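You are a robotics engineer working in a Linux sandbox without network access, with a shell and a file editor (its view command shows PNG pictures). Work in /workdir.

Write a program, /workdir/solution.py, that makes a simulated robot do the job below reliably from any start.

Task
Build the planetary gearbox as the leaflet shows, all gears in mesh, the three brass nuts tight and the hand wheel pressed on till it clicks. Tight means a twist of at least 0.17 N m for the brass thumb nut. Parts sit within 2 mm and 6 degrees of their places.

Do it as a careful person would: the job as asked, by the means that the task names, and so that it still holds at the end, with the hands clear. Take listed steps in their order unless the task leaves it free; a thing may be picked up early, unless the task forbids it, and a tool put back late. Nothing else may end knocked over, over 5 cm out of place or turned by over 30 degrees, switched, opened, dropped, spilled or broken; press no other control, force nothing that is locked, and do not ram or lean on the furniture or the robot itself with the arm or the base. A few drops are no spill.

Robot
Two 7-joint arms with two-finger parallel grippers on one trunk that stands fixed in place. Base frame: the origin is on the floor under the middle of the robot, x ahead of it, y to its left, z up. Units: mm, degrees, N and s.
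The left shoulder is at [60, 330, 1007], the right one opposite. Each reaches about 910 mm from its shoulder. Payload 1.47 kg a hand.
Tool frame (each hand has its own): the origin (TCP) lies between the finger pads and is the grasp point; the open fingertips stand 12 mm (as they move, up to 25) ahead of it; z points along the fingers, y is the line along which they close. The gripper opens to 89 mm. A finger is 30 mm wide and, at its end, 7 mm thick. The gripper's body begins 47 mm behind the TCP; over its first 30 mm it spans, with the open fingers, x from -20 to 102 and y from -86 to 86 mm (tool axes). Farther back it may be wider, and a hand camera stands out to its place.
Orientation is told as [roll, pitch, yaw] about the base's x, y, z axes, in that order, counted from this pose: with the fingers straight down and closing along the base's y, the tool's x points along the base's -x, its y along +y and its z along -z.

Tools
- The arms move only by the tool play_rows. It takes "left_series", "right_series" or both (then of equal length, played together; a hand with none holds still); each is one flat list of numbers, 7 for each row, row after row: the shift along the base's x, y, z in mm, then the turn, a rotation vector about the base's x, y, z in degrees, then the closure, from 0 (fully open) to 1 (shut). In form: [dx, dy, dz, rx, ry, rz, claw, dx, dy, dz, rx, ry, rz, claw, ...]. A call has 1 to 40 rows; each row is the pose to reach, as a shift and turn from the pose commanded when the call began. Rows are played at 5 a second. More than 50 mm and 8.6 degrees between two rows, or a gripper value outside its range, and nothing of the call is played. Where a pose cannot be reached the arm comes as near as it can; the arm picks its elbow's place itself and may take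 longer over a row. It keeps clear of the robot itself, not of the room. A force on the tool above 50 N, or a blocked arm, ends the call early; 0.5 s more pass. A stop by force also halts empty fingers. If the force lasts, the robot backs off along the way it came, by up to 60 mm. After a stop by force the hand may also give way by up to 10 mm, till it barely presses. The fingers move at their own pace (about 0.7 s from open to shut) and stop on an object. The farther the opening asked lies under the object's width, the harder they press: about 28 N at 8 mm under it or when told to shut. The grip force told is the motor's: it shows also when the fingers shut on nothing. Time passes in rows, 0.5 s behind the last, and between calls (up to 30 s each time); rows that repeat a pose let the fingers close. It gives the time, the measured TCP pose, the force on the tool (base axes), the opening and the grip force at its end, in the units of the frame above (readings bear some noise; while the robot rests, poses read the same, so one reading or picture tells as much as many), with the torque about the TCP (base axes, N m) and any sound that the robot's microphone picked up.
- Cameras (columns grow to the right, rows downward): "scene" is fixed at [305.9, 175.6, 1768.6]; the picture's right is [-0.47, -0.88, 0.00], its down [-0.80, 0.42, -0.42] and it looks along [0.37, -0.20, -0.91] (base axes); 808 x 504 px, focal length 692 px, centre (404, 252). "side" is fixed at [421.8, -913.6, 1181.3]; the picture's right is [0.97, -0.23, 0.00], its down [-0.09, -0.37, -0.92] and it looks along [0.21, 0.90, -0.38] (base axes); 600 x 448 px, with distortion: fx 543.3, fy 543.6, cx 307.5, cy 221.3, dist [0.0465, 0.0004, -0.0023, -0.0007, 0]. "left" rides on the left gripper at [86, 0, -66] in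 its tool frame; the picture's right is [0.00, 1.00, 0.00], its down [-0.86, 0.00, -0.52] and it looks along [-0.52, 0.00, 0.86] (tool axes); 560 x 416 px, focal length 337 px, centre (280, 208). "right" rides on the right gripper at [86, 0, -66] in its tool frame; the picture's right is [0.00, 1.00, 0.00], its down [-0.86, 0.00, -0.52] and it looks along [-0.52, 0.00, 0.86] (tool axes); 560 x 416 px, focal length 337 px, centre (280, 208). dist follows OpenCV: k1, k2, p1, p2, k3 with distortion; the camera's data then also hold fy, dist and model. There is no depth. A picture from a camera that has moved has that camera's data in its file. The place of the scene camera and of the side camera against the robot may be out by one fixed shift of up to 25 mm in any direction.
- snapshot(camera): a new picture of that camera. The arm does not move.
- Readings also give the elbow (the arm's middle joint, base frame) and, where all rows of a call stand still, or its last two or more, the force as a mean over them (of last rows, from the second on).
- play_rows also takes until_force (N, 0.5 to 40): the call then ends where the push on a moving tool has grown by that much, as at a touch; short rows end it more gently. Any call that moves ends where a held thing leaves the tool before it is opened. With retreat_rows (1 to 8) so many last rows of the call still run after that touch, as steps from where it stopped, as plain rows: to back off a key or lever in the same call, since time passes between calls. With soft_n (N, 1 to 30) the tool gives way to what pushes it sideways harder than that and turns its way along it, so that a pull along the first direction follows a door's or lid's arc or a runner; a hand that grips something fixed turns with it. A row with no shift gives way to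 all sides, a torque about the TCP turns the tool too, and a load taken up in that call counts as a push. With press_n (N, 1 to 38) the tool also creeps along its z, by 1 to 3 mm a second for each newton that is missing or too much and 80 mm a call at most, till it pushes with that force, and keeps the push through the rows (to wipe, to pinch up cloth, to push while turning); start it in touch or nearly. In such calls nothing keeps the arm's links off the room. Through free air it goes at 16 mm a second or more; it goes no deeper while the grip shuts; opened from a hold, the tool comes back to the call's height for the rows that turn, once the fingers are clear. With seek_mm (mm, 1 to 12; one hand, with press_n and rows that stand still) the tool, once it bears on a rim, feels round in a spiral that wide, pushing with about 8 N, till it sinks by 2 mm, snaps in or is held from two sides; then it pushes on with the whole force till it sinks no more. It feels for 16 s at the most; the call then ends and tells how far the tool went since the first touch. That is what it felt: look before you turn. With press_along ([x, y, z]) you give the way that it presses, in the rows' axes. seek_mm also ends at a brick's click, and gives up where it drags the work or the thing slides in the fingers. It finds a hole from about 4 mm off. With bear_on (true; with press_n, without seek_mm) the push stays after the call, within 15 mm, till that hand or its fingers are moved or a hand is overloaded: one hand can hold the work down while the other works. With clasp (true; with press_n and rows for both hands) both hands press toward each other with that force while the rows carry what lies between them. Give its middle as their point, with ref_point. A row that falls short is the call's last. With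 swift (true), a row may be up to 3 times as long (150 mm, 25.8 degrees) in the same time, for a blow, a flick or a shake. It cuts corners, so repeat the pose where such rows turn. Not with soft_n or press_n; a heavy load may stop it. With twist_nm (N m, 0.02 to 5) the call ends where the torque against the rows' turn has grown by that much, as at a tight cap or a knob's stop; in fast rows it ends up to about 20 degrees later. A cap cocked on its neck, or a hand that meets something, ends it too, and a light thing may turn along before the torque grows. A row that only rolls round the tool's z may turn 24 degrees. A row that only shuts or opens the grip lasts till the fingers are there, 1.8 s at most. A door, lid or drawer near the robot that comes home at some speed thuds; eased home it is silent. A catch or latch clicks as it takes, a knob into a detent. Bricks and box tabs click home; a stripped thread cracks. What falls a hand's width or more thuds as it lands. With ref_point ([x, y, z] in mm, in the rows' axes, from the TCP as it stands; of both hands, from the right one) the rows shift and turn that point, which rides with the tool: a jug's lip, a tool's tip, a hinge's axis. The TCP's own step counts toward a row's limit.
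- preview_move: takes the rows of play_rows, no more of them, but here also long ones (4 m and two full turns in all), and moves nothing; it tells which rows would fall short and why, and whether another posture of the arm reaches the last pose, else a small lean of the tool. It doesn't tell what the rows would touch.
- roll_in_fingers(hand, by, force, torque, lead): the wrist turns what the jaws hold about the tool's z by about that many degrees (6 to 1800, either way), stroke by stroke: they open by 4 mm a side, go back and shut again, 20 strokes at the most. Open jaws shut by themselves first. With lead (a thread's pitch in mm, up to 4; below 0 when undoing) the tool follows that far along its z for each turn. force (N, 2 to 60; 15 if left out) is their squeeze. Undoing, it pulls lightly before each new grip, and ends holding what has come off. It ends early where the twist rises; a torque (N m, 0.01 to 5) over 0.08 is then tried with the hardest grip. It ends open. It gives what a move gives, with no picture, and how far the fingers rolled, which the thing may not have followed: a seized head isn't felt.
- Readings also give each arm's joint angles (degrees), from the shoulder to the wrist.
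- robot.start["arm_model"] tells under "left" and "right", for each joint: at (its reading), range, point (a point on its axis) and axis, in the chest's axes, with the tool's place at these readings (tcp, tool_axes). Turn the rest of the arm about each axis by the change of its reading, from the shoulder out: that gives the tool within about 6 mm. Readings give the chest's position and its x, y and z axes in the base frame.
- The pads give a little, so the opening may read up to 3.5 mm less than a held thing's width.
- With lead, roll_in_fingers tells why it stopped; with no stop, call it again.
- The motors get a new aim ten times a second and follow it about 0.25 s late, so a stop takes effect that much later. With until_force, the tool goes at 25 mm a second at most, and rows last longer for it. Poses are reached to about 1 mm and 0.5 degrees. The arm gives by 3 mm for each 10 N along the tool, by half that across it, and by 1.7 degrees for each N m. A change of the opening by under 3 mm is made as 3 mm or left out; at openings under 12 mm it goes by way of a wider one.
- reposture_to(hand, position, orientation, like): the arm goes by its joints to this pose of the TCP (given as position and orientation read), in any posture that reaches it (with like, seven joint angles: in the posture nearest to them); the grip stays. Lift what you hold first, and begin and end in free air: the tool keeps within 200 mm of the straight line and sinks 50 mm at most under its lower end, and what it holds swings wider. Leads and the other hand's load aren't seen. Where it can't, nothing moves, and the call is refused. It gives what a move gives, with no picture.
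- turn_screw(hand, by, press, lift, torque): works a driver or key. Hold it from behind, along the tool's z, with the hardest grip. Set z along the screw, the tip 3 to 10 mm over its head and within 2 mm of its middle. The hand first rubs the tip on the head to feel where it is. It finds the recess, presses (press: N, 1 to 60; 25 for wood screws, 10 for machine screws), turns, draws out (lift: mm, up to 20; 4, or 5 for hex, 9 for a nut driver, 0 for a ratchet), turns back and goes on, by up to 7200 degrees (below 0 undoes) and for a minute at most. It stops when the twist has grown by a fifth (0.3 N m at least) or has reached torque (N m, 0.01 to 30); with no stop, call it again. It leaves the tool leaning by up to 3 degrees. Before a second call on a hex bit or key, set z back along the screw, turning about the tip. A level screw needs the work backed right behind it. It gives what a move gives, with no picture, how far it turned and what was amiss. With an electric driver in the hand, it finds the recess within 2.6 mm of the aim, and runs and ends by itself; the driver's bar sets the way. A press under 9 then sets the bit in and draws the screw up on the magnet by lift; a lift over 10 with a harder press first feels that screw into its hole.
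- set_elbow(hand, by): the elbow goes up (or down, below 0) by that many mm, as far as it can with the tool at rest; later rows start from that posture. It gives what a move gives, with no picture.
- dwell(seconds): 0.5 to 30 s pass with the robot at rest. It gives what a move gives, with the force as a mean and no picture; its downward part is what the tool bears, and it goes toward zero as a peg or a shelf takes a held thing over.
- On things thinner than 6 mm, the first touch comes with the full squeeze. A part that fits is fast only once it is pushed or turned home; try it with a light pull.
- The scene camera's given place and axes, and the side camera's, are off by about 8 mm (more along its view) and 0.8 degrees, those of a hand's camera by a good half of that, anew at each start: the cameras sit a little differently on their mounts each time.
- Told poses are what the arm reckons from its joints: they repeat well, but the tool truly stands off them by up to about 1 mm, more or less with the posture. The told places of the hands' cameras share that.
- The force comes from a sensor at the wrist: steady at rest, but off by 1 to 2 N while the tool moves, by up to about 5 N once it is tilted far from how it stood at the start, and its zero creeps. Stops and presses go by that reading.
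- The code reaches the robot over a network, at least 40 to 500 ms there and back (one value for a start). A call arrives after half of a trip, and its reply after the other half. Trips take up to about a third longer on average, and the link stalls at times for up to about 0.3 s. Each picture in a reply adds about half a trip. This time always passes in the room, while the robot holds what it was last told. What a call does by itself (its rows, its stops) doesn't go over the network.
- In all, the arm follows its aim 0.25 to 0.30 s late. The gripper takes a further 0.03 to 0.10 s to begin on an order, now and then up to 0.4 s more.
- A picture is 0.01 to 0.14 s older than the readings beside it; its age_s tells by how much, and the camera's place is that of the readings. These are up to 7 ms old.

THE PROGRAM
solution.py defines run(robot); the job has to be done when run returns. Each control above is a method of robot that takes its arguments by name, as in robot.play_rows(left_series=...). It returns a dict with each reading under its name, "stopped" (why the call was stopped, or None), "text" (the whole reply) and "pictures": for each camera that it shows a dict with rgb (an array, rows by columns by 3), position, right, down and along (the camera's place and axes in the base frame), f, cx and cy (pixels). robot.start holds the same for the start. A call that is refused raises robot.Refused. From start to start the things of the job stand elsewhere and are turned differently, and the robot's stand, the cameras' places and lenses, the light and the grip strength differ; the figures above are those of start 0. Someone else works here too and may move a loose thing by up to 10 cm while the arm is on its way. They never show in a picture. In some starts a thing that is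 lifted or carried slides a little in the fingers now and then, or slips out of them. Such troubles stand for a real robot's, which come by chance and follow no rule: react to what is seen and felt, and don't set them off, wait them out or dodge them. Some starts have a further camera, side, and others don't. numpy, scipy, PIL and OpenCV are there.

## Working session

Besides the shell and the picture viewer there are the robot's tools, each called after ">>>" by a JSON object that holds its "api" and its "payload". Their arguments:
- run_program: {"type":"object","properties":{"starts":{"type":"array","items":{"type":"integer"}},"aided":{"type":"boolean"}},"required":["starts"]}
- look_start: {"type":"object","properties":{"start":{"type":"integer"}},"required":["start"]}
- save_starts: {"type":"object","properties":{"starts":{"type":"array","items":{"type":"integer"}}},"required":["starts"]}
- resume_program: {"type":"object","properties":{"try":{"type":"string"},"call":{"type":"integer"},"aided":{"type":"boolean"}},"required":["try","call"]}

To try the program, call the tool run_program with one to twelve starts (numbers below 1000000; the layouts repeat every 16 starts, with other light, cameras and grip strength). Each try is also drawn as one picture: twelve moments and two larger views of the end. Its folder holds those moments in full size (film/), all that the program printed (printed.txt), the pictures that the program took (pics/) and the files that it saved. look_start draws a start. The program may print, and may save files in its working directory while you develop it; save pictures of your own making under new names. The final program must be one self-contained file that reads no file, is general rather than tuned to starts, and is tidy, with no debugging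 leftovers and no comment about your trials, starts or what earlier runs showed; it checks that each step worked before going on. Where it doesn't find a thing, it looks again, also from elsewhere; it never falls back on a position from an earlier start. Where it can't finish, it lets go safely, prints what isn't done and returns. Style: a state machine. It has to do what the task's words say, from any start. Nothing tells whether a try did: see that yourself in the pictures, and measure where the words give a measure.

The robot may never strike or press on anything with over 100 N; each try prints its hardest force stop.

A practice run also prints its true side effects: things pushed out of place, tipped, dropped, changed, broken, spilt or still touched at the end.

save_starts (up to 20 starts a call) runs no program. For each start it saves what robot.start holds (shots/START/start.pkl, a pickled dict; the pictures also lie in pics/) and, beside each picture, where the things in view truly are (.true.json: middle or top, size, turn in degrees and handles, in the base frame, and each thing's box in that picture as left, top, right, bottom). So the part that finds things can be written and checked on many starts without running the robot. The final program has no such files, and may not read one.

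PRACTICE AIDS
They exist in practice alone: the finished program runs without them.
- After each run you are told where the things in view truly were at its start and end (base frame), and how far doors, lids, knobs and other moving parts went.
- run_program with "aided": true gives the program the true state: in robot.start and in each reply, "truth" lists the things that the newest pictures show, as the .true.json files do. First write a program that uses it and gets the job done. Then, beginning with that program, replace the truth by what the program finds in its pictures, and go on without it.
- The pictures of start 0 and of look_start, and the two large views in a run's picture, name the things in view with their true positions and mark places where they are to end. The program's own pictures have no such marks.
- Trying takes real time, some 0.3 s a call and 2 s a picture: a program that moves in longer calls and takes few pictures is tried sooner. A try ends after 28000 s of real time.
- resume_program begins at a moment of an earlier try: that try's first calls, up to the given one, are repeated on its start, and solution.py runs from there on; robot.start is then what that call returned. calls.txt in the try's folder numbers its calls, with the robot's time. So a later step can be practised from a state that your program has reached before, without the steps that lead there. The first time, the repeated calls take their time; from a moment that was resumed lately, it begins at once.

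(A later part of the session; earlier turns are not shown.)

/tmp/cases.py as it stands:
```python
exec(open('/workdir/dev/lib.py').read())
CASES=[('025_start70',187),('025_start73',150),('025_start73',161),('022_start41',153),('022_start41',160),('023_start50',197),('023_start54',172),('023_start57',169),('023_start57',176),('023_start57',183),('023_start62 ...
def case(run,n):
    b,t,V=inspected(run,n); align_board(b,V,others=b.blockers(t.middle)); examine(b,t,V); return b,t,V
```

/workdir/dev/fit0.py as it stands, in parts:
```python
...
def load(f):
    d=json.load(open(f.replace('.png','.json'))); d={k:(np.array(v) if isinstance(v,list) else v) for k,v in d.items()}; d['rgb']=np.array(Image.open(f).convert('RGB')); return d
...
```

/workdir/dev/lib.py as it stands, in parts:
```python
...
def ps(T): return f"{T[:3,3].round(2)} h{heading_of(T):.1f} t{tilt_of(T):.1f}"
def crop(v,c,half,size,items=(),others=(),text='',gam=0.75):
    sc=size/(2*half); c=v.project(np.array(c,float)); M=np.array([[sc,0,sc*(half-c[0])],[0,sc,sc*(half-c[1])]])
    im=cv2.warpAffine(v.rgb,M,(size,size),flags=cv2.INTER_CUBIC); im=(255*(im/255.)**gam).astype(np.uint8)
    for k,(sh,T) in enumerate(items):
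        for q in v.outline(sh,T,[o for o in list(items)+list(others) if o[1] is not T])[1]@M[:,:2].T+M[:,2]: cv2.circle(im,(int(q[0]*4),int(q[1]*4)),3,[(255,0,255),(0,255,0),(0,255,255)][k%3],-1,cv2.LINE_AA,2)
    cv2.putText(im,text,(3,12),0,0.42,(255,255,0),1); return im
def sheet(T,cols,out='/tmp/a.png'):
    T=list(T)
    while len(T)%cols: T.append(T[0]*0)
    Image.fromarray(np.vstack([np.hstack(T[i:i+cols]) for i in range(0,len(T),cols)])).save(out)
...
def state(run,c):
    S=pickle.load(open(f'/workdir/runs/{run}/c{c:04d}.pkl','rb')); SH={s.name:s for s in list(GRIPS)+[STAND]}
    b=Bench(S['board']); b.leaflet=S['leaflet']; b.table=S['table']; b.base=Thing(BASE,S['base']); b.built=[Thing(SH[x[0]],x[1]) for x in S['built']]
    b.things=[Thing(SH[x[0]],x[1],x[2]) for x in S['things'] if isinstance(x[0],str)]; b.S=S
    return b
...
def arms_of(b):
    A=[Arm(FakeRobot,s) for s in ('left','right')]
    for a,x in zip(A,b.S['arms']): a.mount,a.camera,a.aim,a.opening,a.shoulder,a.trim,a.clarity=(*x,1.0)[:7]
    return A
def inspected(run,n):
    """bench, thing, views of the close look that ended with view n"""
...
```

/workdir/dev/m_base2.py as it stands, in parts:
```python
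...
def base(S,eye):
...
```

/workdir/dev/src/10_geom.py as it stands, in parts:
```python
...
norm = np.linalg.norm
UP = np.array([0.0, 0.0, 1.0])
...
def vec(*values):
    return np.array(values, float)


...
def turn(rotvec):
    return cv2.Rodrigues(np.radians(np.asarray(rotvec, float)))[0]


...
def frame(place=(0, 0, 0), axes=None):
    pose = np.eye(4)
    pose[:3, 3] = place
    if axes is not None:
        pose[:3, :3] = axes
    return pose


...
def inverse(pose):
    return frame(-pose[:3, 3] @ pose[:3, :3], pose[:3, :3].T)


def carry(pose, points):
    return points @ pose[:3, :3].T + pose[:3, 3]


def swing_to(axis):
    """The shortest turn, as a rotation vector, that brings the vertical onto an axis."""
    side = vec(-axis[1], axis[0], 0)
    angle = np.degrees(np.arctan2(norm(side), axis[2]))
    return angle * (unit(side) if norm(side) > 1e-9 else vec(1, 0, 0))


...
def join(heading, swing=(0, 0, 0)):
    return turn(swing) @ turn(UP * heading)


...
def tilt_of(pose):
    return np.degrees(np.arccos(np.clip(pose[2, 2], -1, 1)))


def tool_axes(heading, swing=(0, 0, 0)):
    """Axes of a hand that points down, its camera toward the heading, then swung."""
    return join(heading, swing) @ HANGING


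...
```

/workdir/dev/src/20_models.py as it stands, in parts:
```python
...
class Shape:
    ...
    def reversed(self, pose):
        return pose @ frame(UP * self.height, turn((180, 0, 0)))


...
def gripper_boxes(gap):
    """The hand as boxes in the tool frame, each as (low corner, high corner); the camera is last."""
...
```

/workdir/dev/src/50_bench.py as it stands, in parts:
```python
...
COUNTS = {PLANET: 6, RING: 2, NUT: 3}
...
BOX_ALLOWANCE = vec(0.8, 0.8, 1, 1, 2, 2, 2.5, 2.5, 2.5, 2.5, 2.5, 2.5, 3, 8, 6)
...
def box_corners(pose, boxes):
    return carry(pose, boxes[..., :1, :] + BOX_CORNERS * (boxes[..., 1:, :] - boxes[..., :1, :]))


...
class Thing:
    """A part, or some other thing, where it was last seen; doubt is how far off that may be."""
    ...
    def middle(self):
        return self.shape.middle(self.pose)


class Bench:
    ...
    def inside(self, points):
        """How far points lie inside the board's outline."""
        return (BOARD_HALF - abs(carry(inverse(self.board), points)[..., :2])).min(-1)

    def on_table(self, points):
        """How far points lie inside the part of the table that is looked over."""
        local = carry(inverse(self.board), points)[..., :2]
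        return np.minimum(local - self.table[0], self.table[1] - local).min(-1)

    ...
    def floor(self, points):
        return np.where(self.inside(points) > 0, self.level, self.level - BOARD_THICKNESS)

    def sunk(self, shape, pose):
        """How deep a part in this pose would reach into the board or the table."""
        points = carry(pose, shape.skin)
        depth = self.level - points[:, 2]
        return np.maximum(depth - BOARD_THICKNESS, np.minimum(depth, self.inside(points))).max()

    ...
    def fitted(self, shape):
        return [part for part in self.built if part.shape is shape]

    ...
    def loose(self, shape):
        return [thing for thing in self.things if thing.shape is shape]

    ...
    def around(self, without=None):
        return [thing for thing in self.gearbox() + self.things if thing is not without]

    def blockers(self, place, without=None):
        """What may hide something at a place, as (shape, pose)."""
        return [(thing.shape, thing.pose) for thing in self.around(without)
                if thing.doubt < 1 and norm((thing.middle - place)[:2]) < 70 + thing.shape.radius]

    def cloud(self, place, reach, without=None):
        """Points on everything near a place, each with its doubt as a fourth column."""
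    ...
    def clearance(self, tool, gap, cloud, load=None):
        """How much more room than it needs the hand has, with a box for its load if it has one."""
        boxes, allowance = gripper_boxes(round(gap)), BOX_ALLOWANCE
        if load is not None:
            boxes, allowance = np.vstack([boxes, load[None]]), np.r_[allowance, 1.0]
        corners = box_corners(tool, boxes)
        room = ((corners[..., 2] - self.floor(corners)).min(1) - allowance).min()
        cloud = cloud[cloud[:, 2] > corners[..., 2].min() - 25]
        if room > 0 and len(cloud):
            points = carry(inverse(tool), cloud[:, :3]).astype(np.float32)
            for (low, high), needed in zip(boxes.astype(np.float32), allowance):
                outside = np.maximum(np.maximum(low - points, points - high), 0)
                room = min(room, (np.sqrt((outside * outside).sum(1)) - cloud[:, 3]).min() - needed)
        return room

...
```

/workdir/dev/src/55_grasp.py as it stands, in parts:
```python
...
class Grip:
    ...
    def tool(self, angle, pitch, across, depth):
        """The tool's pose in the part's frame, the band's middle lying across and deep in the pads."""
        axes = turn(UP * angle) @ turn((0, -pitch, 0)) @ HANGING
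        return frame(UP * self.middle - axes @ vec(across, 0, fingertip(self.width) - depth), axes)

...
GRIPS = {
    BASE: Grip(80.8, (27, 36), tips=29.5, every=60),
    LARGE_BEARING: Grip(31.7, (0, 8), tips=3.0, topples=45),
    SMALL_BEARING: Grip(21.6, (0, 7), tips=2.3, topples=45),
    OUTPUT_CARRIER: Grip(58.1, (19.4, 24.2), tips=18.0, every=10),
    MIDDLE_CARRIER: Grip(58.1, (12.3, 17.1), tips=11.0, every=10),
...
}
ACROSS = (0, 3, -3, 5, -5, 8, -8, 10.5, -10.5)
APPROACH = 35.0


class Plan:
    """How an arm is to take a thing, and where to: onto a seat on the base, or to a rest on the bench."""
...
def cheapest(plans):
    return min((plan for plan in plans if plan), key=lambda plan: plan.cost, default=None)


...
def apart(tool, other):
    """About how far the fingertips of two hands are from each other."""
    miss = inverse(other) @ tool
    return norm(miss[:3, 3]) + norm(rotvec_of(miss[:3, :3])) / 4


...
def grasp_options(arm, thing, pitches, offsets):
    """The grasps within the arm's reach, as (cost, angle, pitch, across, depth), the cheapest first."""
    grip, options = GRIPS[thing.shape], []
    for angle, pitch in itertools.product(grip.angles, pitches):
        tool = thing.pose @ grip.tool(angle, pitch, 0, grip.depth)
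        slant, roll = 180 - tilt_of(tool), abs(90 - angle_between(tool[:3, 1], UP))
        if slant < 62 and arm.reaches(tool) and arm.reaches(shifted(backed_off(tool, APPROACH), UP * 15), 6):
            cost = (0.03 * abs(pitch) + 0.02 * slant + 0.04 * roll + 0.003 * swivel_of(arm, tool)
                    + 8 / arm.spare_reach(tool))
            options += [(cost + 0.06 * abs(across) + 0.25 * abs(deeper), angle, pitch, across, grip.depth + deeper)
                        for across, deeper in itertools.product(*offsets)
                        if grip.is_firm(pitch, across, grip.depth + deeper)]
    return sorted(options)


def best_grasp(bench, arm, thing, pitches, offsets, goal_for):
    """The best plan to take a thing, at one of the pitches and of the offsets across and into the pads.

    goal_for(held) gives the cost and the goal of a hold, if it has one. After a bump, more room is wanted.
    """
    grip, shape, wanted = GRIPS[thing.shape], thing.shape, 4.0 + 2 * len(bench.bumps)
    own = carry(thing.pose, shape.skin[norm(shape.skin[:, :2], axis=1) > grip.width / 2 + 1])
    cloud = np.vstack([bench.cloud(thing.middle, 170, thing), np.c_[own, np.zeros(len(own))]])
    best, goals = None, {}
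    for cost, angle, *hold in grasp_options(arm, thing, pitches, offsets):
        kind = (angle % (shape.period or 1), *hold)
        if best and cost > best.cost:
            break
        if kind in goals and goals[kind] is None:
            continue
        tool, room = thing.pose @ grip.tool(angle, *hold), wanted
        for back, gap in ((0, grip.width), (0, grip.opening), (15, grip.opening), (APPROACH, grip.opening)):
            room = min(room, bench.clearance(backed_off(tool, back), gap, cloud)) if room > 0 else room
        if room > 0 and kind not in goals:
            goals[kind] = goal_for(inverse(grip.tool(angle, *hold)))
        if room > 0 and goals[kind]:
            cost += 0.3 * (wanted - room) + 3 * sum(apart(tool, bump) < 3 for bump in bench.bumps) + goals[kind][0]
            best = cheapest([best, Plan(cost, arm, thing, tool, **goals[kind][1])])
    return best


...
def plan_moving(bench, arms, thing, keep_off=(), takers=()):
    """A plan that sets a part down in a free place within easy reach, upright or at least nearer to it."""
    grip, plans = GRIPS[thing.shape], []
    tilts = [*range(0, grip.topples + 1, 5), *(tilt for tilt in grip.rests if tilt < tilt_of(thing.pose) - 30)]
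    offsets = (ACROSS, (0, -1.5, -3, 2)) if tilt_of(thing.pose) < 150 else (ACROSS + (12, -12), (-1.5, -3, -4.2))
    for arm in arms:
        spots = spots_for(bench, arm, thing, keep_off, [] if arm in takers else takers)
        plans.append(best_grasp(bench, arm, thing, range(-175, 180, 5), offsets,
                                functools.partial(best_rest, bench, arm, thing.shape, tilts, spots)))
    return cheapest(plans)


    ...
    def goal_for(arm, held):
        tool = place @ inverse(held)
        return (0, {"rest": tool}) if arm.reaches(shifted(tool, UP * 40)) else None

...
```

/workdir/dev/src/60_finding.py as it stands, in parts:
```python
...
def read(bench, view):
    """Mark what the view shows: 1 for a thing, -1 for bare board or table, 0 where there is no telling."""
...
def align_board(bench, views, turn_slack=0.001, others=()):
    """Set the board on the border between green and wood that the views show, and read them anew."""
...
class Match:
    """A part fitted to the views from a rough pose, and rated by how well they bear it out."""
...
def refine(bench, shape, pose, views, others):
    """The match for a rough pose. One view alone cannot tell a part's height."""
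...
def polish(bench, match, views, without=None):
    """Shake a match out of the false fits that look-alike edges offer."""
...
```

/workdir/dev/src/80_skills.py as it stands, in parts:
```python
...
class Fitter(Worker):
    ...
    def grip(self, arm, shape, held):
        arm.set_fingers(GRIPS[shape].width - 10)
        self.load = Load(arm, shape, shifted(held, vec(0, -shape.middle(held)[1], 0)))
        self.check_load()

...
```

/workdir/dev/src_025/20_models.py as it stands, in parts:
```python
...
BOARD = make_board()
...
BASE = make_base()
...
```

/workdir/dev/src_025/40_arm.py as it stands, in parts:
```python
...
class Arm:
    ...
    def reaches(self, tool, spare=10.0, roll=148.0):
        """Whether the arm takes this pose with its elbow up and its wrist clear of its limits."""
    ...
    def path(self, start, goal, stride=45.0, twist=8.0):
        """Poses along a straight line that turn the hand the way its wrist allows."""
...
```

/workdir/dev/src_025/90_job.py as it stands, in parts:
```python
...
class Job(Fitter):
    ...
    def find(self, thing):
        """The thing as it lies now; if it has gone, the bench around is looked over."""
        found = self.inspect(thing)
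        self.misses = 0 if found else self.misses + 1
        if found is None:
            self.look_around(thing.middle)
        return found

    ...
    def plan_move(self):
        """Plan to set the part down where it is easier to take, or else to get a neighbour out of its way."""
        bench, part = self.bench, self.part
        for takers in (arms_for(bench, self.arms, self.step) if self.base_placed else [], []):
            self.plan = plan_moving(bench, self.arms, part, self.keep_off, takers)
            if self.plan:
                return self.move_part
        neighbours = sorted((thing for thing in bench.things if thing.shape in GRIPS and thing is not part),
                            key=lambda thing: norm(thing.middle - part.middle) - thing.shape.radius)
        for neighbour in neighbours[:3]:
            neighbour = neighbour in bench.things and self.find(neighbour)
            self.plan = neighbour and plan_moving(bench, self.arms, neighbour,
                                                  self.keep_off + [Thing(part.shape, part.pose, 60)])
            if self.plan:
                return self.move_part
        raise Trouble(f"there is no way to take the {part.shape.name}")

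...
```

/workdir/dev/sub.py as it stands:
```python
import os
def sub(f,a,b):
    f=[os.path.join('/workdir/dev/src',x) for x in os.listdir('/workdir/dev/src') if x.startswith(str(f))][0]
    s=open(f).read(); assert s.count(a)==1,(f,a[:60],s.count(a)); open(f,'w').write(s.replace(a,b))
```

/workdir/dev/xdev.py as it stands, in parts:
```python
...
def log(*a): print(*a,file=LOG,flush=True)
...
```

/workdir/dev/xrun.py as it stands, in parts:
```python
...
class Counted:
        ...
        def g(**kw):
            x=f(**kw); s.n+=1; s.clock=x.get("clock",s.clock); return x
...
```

```bash
cd /workdir/dev; cat > /tmp/t.py <<'E'
exec(open('/tmp/cases.py').read())
def why(b,t,T,gap):
    out=[]; boxes=gripper_boxes(round(gap)); C=box_corners(T,boxes); f=(C[...,2]-b.floor(C)).min(1)-BOX_ALLOWANCE; out.append((f.min(),'floor',f.argmin()))
    for th in [Thing(BOARD,b.board,.5)]+b.around(t):
        P=carry(inverse(T)@th.pose,th.shape.skin)
        d=[norm(np.maximum(np.maximum(lo-P,P-hi),0),axis=1).min()-th.doubt-a for (lo,hi),a in zip(boxes,BOX_ALLOWANCE)]
        out.append((min(d),th.shape.name,int(np.argmin(d))))
    return [(round(float(a),1),n,int(k)) for a,n,k in sorted(out)[:3]]
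for run,n,B,P in pickle.load(open('/tmp/cases.pkl','rb')):
    if n not in(197,153) or '41' in run: continue
    b,t,V=inspected(run,n); b.board=B; t.pose=P; g=GRIPS[t.shape]; A=arms_of(b); print(run,ps(b.base.pose),ps(B),len(b.built),[(x.shape.name,x.middle.round()) for x in b.things if norm(x.middle-t.middle)<120])
    for ang in g.angles:
      for pit,ac in ((0,10.5),(0,5),(0,-10.5),(0,-5)) if n==153 else ((75,-12),(90,-12),(-90,12),(-35,-5)):
        T=P@g.tool(ang,pit,ac,g.depth)
        if abs(T[0,1])<.2 and abs(T[2,1])<.2 and T[2,2]<-.4: print(ang,pit,ac,'x',T[:3,0].round(1),[a.reaches(T) for a in A],why(b,t,T,g.opening))
E
python3 /tmp/t.py
```

```text
023_start50 [632.86  28.14 753.1 ] h-0.7 t0.0 [699.77  29.21 752.8 ] h0.1 t0.0 14 [('nut', array([532.,  91., 746.])), ('nut', array([535.,  36., 750.])), ('nut', array([534.,  32., 757.]))]
0 -90 12 x [ 1.   0.  -0.1] [np.True_, np.True_] [(-6.0, 'base', 14), (-6.0, 'cover', 14), (-6.0, 'input sun', 14)]
0 -35 -5 x [ 0.6 -0.1  0.8] [np.True_, np.False_] [(-3.1, 'floor', 0), (3.5, 'nut', 0), (4.5, 'board', 0)]
15 -90 12 x [ 1.   0.  -0.1] [np.True_, np.True_] [(-6.0, 'base', 14), (-6.0, 'cover', 14), (-6.0, 'input sun', 14)]
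15 -35 -5 x [0.6 0.1 0.8] [np.False_, np.True_] [(-0.9, 'floor', 1), (2.4, 'nut', 0), (7.1, 'board', 1)]
180 75 -12 x [-1.   0.  -0.2] [np.True_, np.False_] [(-2.1, 'floor', 1), (3.5, 'nut', 1), (12.0, 'board', 1)]
180 90 -12 x [-1.  -0.   0.1] [np.True_, np.False_] [(3.3, 'floor', 1), (3.5, 'nut', 1), (12.1, 'board', 1)]
195 75 -12 x [-1.  -0.1 -0.2] [np.False_, np.True_] [(0.1, 'floor', 0), (2.4, 'nut', 1), (11.9, 'board', 1)]
195 90 -12 x [-1.  -0.   0.1] [np.False_, np.True_] [(2.4, 'nut', 1), (5.5, 'floor', 0), (11.8, 'nut', 2)]
023_start62 [621.73 -40.26 753.4 ] h0.8 t0.0 [687.23 -67.96 753.3 ] h1.0 t0.0 13 [('small bearing', array([522.,  98., 743.])), ('large bearing', array([508., 171., 749.])), ('large bearing', array([508., 193., 751.])), ('large bearing', array([501.,  33., 745.])), ('input sun', array([519.,  92., 756.]))]
0 0 10.5 x [ 1.  0. -0.] [np.True_, np.True_] [(-0.8, 'input sun', 0), (2.0, 'floor', 0), (5.7, 'board', 1)]
0 0 5 x [ 1.  0. -0.] [np.True_, np.True_] [(-0.8, 'input sun', 0), (0.2, 'board', 1), (2.0, 'floor', 0)]
0 0 -10.5 x [ 1.  0. -0.] [np.True_, np.True_] [(-12.0, 'floor', 0), (-1.5, 'board', 2), (-0.1, 'input sun', 1)]
0 0 -5 x [ 1.  0. -0.] [np.True_, np.True_] [(-12.0, 'floor', 0), (-1.5, 'board', 2), (-0.8, 'input sun', 0)]
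180 0 10.5 x [-1. -0.  0.] [np.False_, np.True_] [(-12.0, 'floor', 1), (-1.5, 'board', 2), (-0.1, 'input sun', 0)]
180 0 5 x [-1. -0.  0.] [np.False_, np.True_] [(-12.0, 'floor', 1), (-1.5, 'board', 2), (-0.8, 'input sun', 1)]
180 0 -10.5 x [-1. -0.  0.] [np.False_, np.True_] [(-0.8, 'input sun', 1), (2.0, 'floor', 1), (5.7, 'board', 0)]
180 0 -5 x [-1. -0.  0.] [np.False_, np.True_] [(-0.8, 'input sun', 1), (0.2, 'board', 0), (2.0, 'floor', 1)]
```

```bash
cd /workdir/dev; grep -n -A12 "inspect small bearing v153" ../runs/023_start62/log.txt | cut -c1-150; grep things ../runs/023_start62/log.txt; ./py <<'E'
import collections
for d in sorted(glob.glob('/workdir/runs/02[2-5]_*')):
    run=os.path.basename(d); ph={}
    for f in sorted(glob.glob(d+'/c0*.pkl')):
        b=state(run,int(f[-8:-4])); 
        for sh in GRIPS:
            if sh is BASE: continue
            n=len(b.loose(sh))+len(b.fitted(sh))-COUNTS.get(sh,1)
            if n>0:
                for t in b.loose(sh):
                    if b.on_table(t.middle)<15: ph[(sh.name[:5],tuple(t.middle[:2].round(-1).astype(int)))]=round(float(b.on_table(t.middle)))
    print(run,'edge x %.0f'%(b.table[0,0]+b.board[0,3]),'clutter',sum(not isinstance(x[0],str) for x in b.S['things']),' '.join(f'{k[0]}{k[1][0]},{k[1][1]}:{v}' for k,v in ph.items()))
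E
```

```text
298:  inspect small bearing v153 [522.36  97.66 739.3 ] h0.2 t0.0
299-CHECK 459 t1262 plan_move small bearing
300-  inspect input sun v155 None
301-TROUBLE plan_move there is no way to take the small bearing [33, 13]
302-CHECK 467 t1309 recover small bearing
303-  box [158] [621.63 -40.26 753.44] h0.6 t0.0 0.69
304-CHECK 478 t1339 review small bearing
305-  box [161] [621.77 -40.51 753.58] h0.8 t0.0 0.73
306-  float v161 [-0.  -0.3]h6.8
307-CHECK 481 t1351 choose small bearing
308-  inspect small bearing v163 [522.61  97.69 739.3 ] h0.2 t0.0
309-CHECK 486 t1367 fetch small bearing
310-  grip small bearing right g21.3 F[-0.3 -2.2 -0.3] [ 4.8   0.02 27.33] p-0.1 r-0.3 h-0.1
  things riri850,233t11 riri760,71 ouca777,-202 mica653,-193 nunu722,-284 plpl526,25t50 plpl588,81 nunu525,-51 nunu592,-330 plpl555,230 plpl684,204 plpl584,296 smbe522,98 coco755,-390t15 labe638,135 insu859,-320 spsp661,82 hawh527,-229t45 plpl517,-98
022_start33 edge x 511 clutter 0 
022_start34 edge x 512 clutter 0 
022_start37 edge x 511 clutter 0 
022_start38 edge x 509 clutter 0 
022_start39 edge x 511 clutter 0 
022_start40 edge x 510 clutter 0 
022_start41 edge x 509 clutter 0 
022_start42 edge x 510 clutter 0 
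022_start43 edge x 510 clutter 0 space520,170:10
022_start46 edge x 510 clutter 0 large510,170:4
022_start47 edge x 510 clutter 0 
023_start48 edge x 511 clutter 0 
023_start50 edge x 510 clutter 0 
023_start51 edge x 510 clutter 0 
023_start52 edge x 511 clutter 0 
023_start54 edge x 512 clutter 0 
023_start57 edge x 510 clutter 0 
023_start58 edge x 509 clutter 0 
023_start60 edge x 510 clutter 0 
023_start61 edge x 511 clutter 0 
023_start62 edge x 508 clutter 0 large510,170:4 large510,190:5 large500,30:-5 input520,90:14
023_start63 edge x 511 clutter 0 
024_start10 edge x 511 clutter 0 
025_start64 edge x 512 clutter 0 
025_start65 edge x 510 clutter 0 
025_start67 edge x 511 clutter 0 
025_start69 edge x 510 clutter 0 nut520,-250:6
025_start70 edge x 511 clutter 0 
025_start71 edge x 510 clutter 0 
025_start72 edge x 511 clutter 0 
025_start73 edge x 508 clutter 0 
025_start74 edge x 510 clutter 0 
025_start75 edge x 510 clutter 0 
025_start79 edge x 511 clutter 0 
```

```bash
cd /workdir/dev; cat > /tmp/e.py <<'E'
from sub import sub
sub(50,"        if room > 0 and len(cloud):","        if room > -1 and len(cloud):")
sub(55,'''ACROSS = (0, 3, -3, 5, -5, 8, -8, 10.5, -10.5)
''','''ACROSS = (0, 3, -3, 5, -5, 8, -8, 10.5, -10.5)
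BY_THE_CORNER = (12, -12, 12.7, -12.7)
''')
sub(55,'''            options += [(cost + 0.06 * abs(across) + 0.25 * abs(deeper), angle, pitch, across, grip.depth + deeper)
                        for across, deeper in itertools.product(*offsets)
''','''            options += [(cost + 0.06 * abs(across) + 0.4 * (across in BY_THE_CORNER) + 0.25 * abs(deeper),
                         angle, pitch, across, grip.depth + deeper) for across, deeper in itertools.product(*offsets)
''')
sub(55,"def best_grasp(bench, arm, thing, pitches, offsets, goal_for):","def best_grasp(bench, arm, thing, pitches, offsets, goal_for, least=0.0):")
sub(55,'''    goal_for(held) gives the cost and the goal of a hold, if it has one. After a bump, more room is wanted.
''','''    goal_for(held) gives the cost and the goal of a hold, if it has one. The hand needs the least room given, and
    wants the more, the more often it has bumped.
''')
sub(55,'''cloud)) if room > 0 else room
        if room > 0 and kind not in goals:''','''cloud)) if room > least else room
        if room > least and kind not in goals:''')
sub(55,'''        if room > 0 and goals[kind]:
            cost += 0.3 * (wanted - room) + 3 * sum(apart(tool, bump) < 3 for bump in bench.bumps) + goals[kind][0]
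            best = cheapest([best, Plan(cost, arm, thing, tool, **goals[kind][1])])
''','''        if room > least and goals[kind]:
            cost += 0.3 * (wanted - room) + 2 * max(-room, 0) + 3 * sum(apart(tool, bump) < 3 for bump in bench.bumps)
            best = cheapest([best, Plan(cost + goals[kind][0], arm, thing, tool, **goals[kind][1])])
''')
sub(55,'''    offsets = (ACROSS, (0, -1.5, -3, 2)) if tilt_of(thing.pose) < 150 else (ACROSS + (12, -12), (-1.5, -3, -4.2))
''','''    offsets = (ACROSS + BY_THE_CORNER, (0, -0.8, -1.5, -3, 2) if tilt_of(thing.pose) < 150 else (-1.5, -3, -4.2))
''')
sub(55,'''functools.partial(best_rest, bench, arm, thing.shape, tilts, spots)))''','''functools.partial(best_rest, bench, arm, thing.shape, tilts, spots), least=-0.7))''')
sub(90,'''            neighbour = neighbour in bench.things and self.find(neighbour)
            self.plan = neighbour and plan_moving(bench, self.arms, neighbour,
                                                  self.keep_off + [Thing(part.shape, part.pose, 60)])
''','''            neighbour = neighbour in bench.things and self.find(neighbour)
            if not neighbour:
                return self.choose
            self.plan = plan_moving(bench, self.arms, neighbour, self.keep_off + [Thing(part.shape, part.pose, 60)])
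''')
E
PYTHONPATH=. python3 /tmp/e.py; cat > /tmp/t.py <<'E'
exec(open('/tmp/cases.py').read())
for run,n,B,P in pickle.load(open('/tmp/cases.pkl','rb'))[int(sys.argv[1])::2]:
    b,t,V=inspected(run,n); b.board=B; t.pose=P; g=GRIPS[t.shape]; A=arms_of(b); b.things=[x for x in b.things if x is t or norm(x.middle-t.middle)>20]; cl=b.cloud(t.middle,120,t); t0=time.time(); o=''
    for k in range(3):
        p=plan_moving(b,A,t)
        if not p: o+=' NONE'; break
        h=inverse(p.tool)@P; o+=' | %s %s p%.0f slant%.0f room%.1f rest t%.0f'%(p.arm.side[0],t.shape.middle(h).round(1),np.degrees(np.arctan2(h[0,2],-h[2,2])),180-tilt_of(p.tool),min(b.clearance(p.tool,w,cl) for w in (g.width,g.opening)),tilt_of(p.rest@h)); b.bumps.append(p.tool)
    print(run,n,'%.0fs'%(time.time()-t0),o,flush=True)
E
timeout 570 python3 /tmp/t.py 0 > /tmp/o1 & timeout 570 python3 /tmp/t.py 1 > /tmp/o2; wait; cat /tmp/o1 /tmp/o2
```

```text
025_start70 187 5s  | r [10.5 -0.  24. ] p70 slant25 room-0.0 rest t45 | r [12.7 -0.  22. ] p60 slant27 room-0.6 rest t45 | r [10.5  0.  24.8] p65 slant28 room-0.7 rest t40
025_start73 161 35s  | l [-12.  -0.  24.] p70 slant17 room0.3 rest t5 | l [-12.7  -0.   24. ] p75 slant12 room1.0 rest t10 | r [-12.7  -0.   24. ] p80 slant7 room1.0 rest t15
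022_start41 160 25s  | l [-12.    0.   24.8] p70 slant16 room0.1 rest t5 | l [-12.7   0.   24.8] p75 slant11 room0.5 rest t10 | l [-12.7   0.   24. ] p80 slant6 room0.3 rest t15
023_start54 172 5s  | r [-10.5   0.   24.8] p85 slant20 room0.5 rest t20 | r [12.7 -0.  24. ] p-85 slant7 room1.8 rest t45 | r [12.7  0.  24. ] p-85 slant11 room1.7 rest t45
023_start57 176 31s  | l [-12.7   0.   24. ] p75 slant15 room0.8 rest t10 | l [-12.7   0.   24. ] p80 slant10 room0.6 rest t15 | l [-12.7   0.   24. ] p85 slant6 room0.4 rest t20
023_start62 153 15s  | l [ 8.  0. 24.] p0 slant0 room1.5 rest t0 | l [ 5.  0. 24.] p0 slant0 room0.2 rest t0 | r [-8. -0. 24.] p-0 slant0 room1.5 rest t0
025_start73 150 21s  | l [-12.7   0.   24. ] p75 slant9 room0.6 rest t10 | l [-12.7   0.   24. ] p80 slant5 room0.2 rest t15 | l [-12.7   0.   24. ] p80 slant12 room0.6 rest t15
022_start41 153 35s  | l [-12.7  -0.   24. ] p70 slant13 room1.0 rest t5 | l [-12.7  -0.   24.8] p65 slant18 room0.4 rest t0 | r [-12.7  -0.   24. ] p75 slant8 room0.8 rest t10
023_start50 197 127s  | r [-9.3 -0.  24.7] p-30 slant57 room4.2 rest t10 | r [-7.3  0.  25. ] p70 slant18 room2.5 rest t10 | r [-9.1  0.  26.1] p-35 slant52 room5.2 rest t10
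023_start57 169 25s  | l [-12.  -0.  24.] p70 slant14 room0.1 rest t5 | l [-12.7  -0.   24. ] p75 slant10 room1.1 rest t10 | l [-12.7  -0.   24. ] p80 slant5 room0.8 rest t15
023_start57 183 9s  NONE
022_start38 191 4s  | r [12.  0. 24.] p65 slant25 room0.3 rest t45 | r [12.  0. 24.] p65 slant25 room0.3 rest t45 | r [12.  0. 24.] p65 slant25 room0.3 rest t45
```

```bash
cd /workdir/dev; cat > /tmp/e.py <<'E'
from sub import sub
sub(55,'''    grip = GRIPS[shape]
    upright = turn(-swing_to(tool_axes(0) @ held[:3, 2])) @ tool_axes(0)
    way = -np.sign(held[0, 2])
    for tilt, drop in itertools.product(tilts, (0, 1.5, 3) if grip.topples else (0,)):
        low = frame(axes=upright @ turn((0, way * tilt, 0)))
''','''    grip, holds = GRIPS[shape], [held, shape.reversed(held)] if shape.reversible else [held]
    for tilt, drop, held in itertools.product(tilts, (0, 1.5, 3) if grip.topples else (0,), holds):
        upright = turn(-swing_to(tool_axes(0) @ held[:3, 2])) @ tool_axes(0)
        low = frame(axes=upright @ turn((0, -np.sign(held[0, 2]) * tilt, 0)))
''')
sub(80,'''        pose = self.load.pose
        if tilt_of(pose) < GRIPS[shape].topples + 6:''','''        pose = shape.righted(self.load.pose)
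        if tilt_of(pose) < GRIPS[shape].topples + 6:''')
sub(20,'''        return pose @ frame(UP * self.height, turn((180, 0, 0)))
''','''        return pose @ frame(UP * self.height, turn((180, 0, 0)))

    def righted(self, pose):
        """The same pose with the axis upward, where both ends of the part are alike."""
        return self.reversed(pose) if self.reversible and tilt_of(pose) > 90 else pose
''')
sub(60,'''    if shape.reversible and tilt_of(match.pose) > 90:
        match.pose = shape.reversed(match.pose)
''','''    match.pose = shape.righted(match.pose)
''')
E
PYTHONPATH=. python3 /tmp/e.py; sed -i 's/range(3)/range(1)/; s/tilt_of(p.rest@h))/tilt_of(t.shape.righted(p.rest@h)))/' /tmp/t.py; timeout 570 python3 /tmp/t.py 0 > /tmp/o1 & timeout 570 python3 /tmp/t.py 1 > /tmp/o2; wait; cat /tmp/o1 /tmp/o2
```

```text
025_start70 187 2s  | r [12.7 -0.  24. ] p95 slant8 room1.4 rest t45
025_start73 161 11s  | l [-12.  -0.  24.] p70 slant17 room0.3 rest t5
022_start41 160 8s  | l [-12.    0.   24.8] p70 slant16 room0.1 rest t5
023_start54 172 2s  | r [-10.5   0.   24.8] p85 slant20 room0.5 rest t20
023_start57 176 10s  | l [-12.7   0.   24. ] p75 slant15 room0.8 rest t10
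023_start62 153 3s  | l [ 8.  0. 24.] p0 slant0 room1.5 rest t0
025_start73 150 6s  | l [-12.7   0.   24. ] p75 slant9 room0.6 rest t10
022_start41 153 10s  | l [-12.7  -0.   24. ] p70 slant13 room1.0 rest t5
023_start50 197 36s  | r [-9.3 -0.  24.7] p-30 slant57 room4.2 rest t10
023_start57 169 8s  | l [-12.  -0.  24.] p70 slant14 room0.1 rest t5
023_start57 183 9s  | l [-12.7  -0.   24.8] p-105 slant17 room-0.0 rest t10
022_start38 191 2s  | r [12.7 -0.  24. ] p95 slant8 room1.2 rest t45
```

```bash
cd /workdir/dev; ./py <<'E'
T=[]
for d in sorted(glob.glob('/workdir/runs/02[2-5]_*')):
    run=os.path.basename(d); last=None
    for l in open(d+'/log.txt'):
        m=re.match(r'CHECK (\d+)',l)
        if m: last=int(m.group(1))
        if 'no longer where' in l:
            b=state(run,last); S=b.S
            if S['plan'][1] is None: print(run,last,'base'); continue
            x=S['things'][S['plan'][1]]; t=min(b.things,key=lambda t:norm(t.pose-x[1])); v=rv(run,S['npic']+1); read(b,v)
            m=Match(t.shape,t.pose,[v],b.blockers(t.middle,t),vec(3,3,.001,.001,.001,4),(6,4,3,2,2))
            T.append(crop(v,t.middle,60,250,[(t.shape,m.pose)],text=f'{run[4:]} {S["npic"]+1} t{tilt_of(t.pose):.0f} s{m.support:.2f} f{m.fill:.2f}'))
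sheet(T,5)
E
```

```text
(no output)
```

View /tmp/a.png

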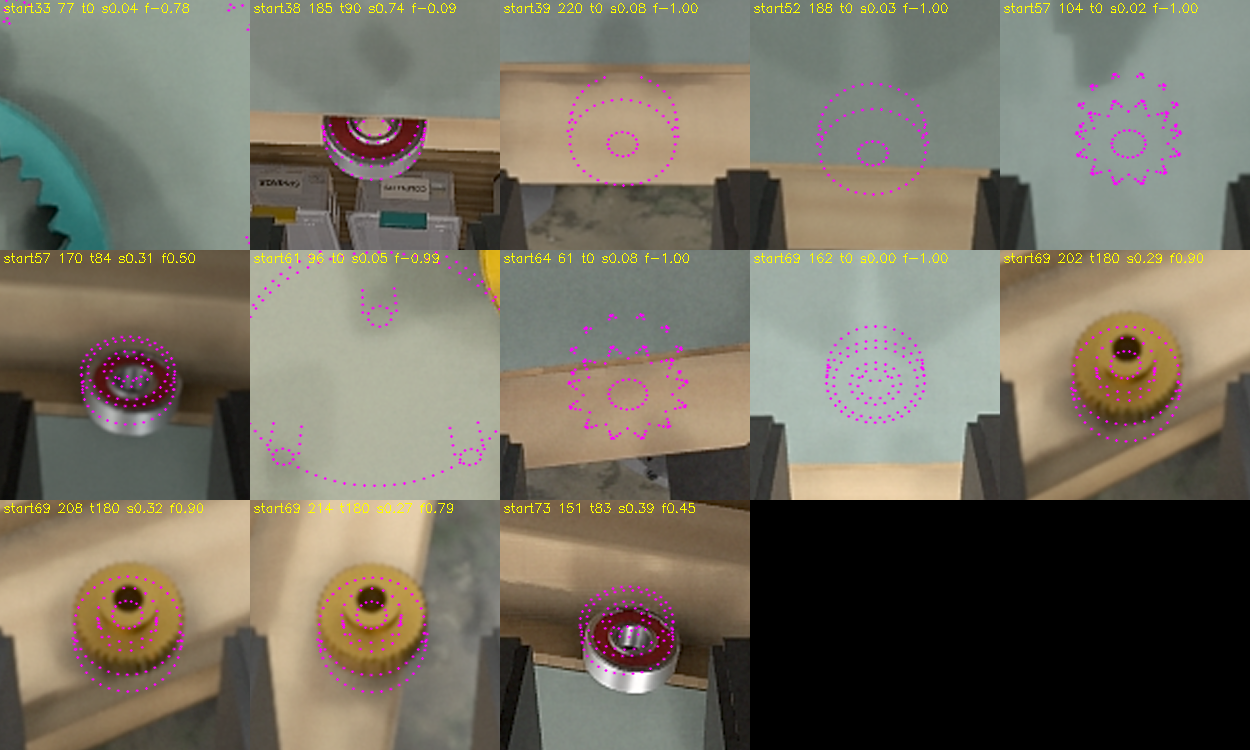

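```bash
cd /workdir/dev; sed -n 418,462p ../runs/025_start69/log.txt | grep -v -E "^  box|^      " | cut -c1-150; ./py <<'E'
T=[]
for run,n in (('025_start69',201),('025_start69',207),('025_start73',150),('023_start57',169)):
    b,t,V=inspected(run,n); align_board(b,V,others=b.blockers(t.middle))
    m=Match(t.shape,t.pose,V,b.blockers(t.middle,t),vec(.001,.001,.001,.001,.001,.001),(2,))
    print(run,n,ps(t.pose),'mid',t.middle,'sunk %.1f'%b.sunk(t.shape,t.pose),'s%.2f d%.1f'%(m.support,m.discord),'lvl',b.level,'in',b.inside(t.middle),[ (v.eye-t.middle).round() for v in V])
    v3=rv(run,n+1); read(b,v3)
    m3=polish(b,refine(b,t.shape,t.pose,V+[v3],[]),V+[v3],t); print('   3 views',m3.shape.middle(m3.pose),'t%.0f s%.2f d%.1f'%(tilt_of(m3.pose),m3.support,m3.discord),'sunk %.1f'%b.sunk(t.shape,m3.pose))
    for v in V+[v3]: T.append(crop(v,t.middle,50,300,[(t.shape,t.pose)],text=f'{run[4:]} {n}'))
    T.append(crop(v3,t.middle,50,300,[(t.shape,m3.pose)],text='3v'))
sheet(T,4)
E
```

```text
  settled [-1.75 -0.78 -0.77]
  * t1820.2 p[612.4   -5.3  864.03] F[ 0.1  0.4 -1. ] M[-0.06, -0.01, 0.03] g36.0/0.0  {'fingers rolled': 1070.0, 'strokes': 7}
  * t1876.2 p[612.4   -5.5  860.33] F[ 0.5 -0.1 -0.9] M[0.02, 0.04, 0.03] g36.4/0.0 the twist at the wrist rose to the torque asked for {'fingers roll
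  TIGHT 1662.0
CHECK 640 t1879 choose nut
  inspect nut v201 [ 517.16 -246.56  753.1 ] h103.6 t180.0
CHECK 644 t1888 plan_move nut
CHECK 644 t1888 move_part nut
TROUBLE move_part the nut is no longer where it was [-55, -10]
CHECK 647 t1906 recover nut
CHECK 659 t1933 review nut
CHECK 659 t1933 choose nut
  inspect nut v207 [ 517.03 -246.37  753.1 ] h-38.8 t180.0
CHECK 663 t1940 plan_move nut
CHECK 663 t1940 move_part nut
TROUBLE move_part the nut is no longer where it was [45, -4]
CHECK 667 t1959 recover nut
CHECK 680 t1985 review nut
CHECK 680 t1985 choose nut
  inspect nut v213 [ 517.3 -246.5  753.1] h-141.8 t180.0
CHECK 684 t1992 plan_move nut
CHECK 684 t1992 move_part nut
TROUBLE move_part the nut is no longer where it was [29, -14]
CHECK 687 t2010 recover nut
CHECK 697 t2034 review nut
CHECK 697 t2034 choose nut
  inspect nut v219 [ 517.59 -246.61  753.1 ] h-123.0 t180.0
CHECK 701 t2047 plan_move nut
CHECK 701 t2047 move_part nut
  grip nut left g23.6 F[0.9 1.3 0.2] [-3.31  0.02 19.58] p-119.9 r-0.2 h82.1
  held0 v221 [-3.32 -0.28 19.51] p-119.9 r-0.2 h82.1 0.70
  !stop t2079.5 p[ 576.5  -108.9   783.52] F[1.1 1.2 0.2] M[-0.16, 0.15, -0.01] g23.6/26.4 stopped in row 10 (left hand): the force on the tool change
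CHECK 713 t2082 choose nut
  inspect nut v223 [ 580.7  -102.86  765.85] h-2.7 t91.6
CHECK 719 t2102 plan_move nut
CHECK 719 t2102 move_part nut
  grip nut right g24.0 F[ 0.8 -0.1 -1. ] [-17.53  -0.02  19.35] p99.9 r0.2 h-95.9
  held0 v225 [-17.04  -0.18  19.39] p100.7 r-2.1 h-94.1 0.80
  !stop t2149.9 p[ 592.2  -106.4   784.13] F[ 0.7 -0.5 -1.9] M[0.34, 0.17, 0.04] g24.0/25.0 stopped in row 9 (right hand): the force on the tool chang
025_start69 201 [ 517.16 -246.56  753.1 ] h103.6 t180.0 mid [ 517.16 -246.56  746.  ] sunk -0.0 s0.79 d0.5 lvl 752.9019750401264 in -32.8681610800503 [array([ 70., -46., 150.]), array([ 45.,  71., 150.])]
   3 views [ 518.02 -247.07  746.  ] t180 s0.81 d1.8 sunk -0.0
025_start69 207 [ 517.03 -246.37  753.1 ] h-38.8 t180.0 mid [ 517.03 -246.37  746.  ] sunk -0.0 s0.78 d0.4 lvl 752.901975055123 in -32.943851924268415 [array([ 46.,  71., 150.]), array([ 71., -47., 149.])]
   3 views [ 517.78 -246.96  746.  ] t180 s0.80 d1.8 sunk -0.0
025_start73 150 [530.   -38.92 745.92] h-3.2 t83.5 mid [526.55 -39.38 746.32] sunk 3.4 s0.61 d0.6 lvl 752.6023905810438 in -6.33083393363313 [array([ 74.,  39., 146.]), array([ 32., -75., 145.])]
   3 views [529.27 -37.32 750.48] t90 s0.67 d0.3 sunk -0.3
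023_start57 169 [531.49 -38.63 748.11] h-8.9 t84.4 mid [528.01 -38.78 748.45] sunk 1.6 s0.68 d0.2 lvl 753.0018579690185 in -5.512067171059584 [array([ 68.,  44., 143.]), array([ 22., -76., 140.])]
   3 views [530.16 -37.64 751.1 ] t88 s0.56 d0.6 sunk 0.4
```

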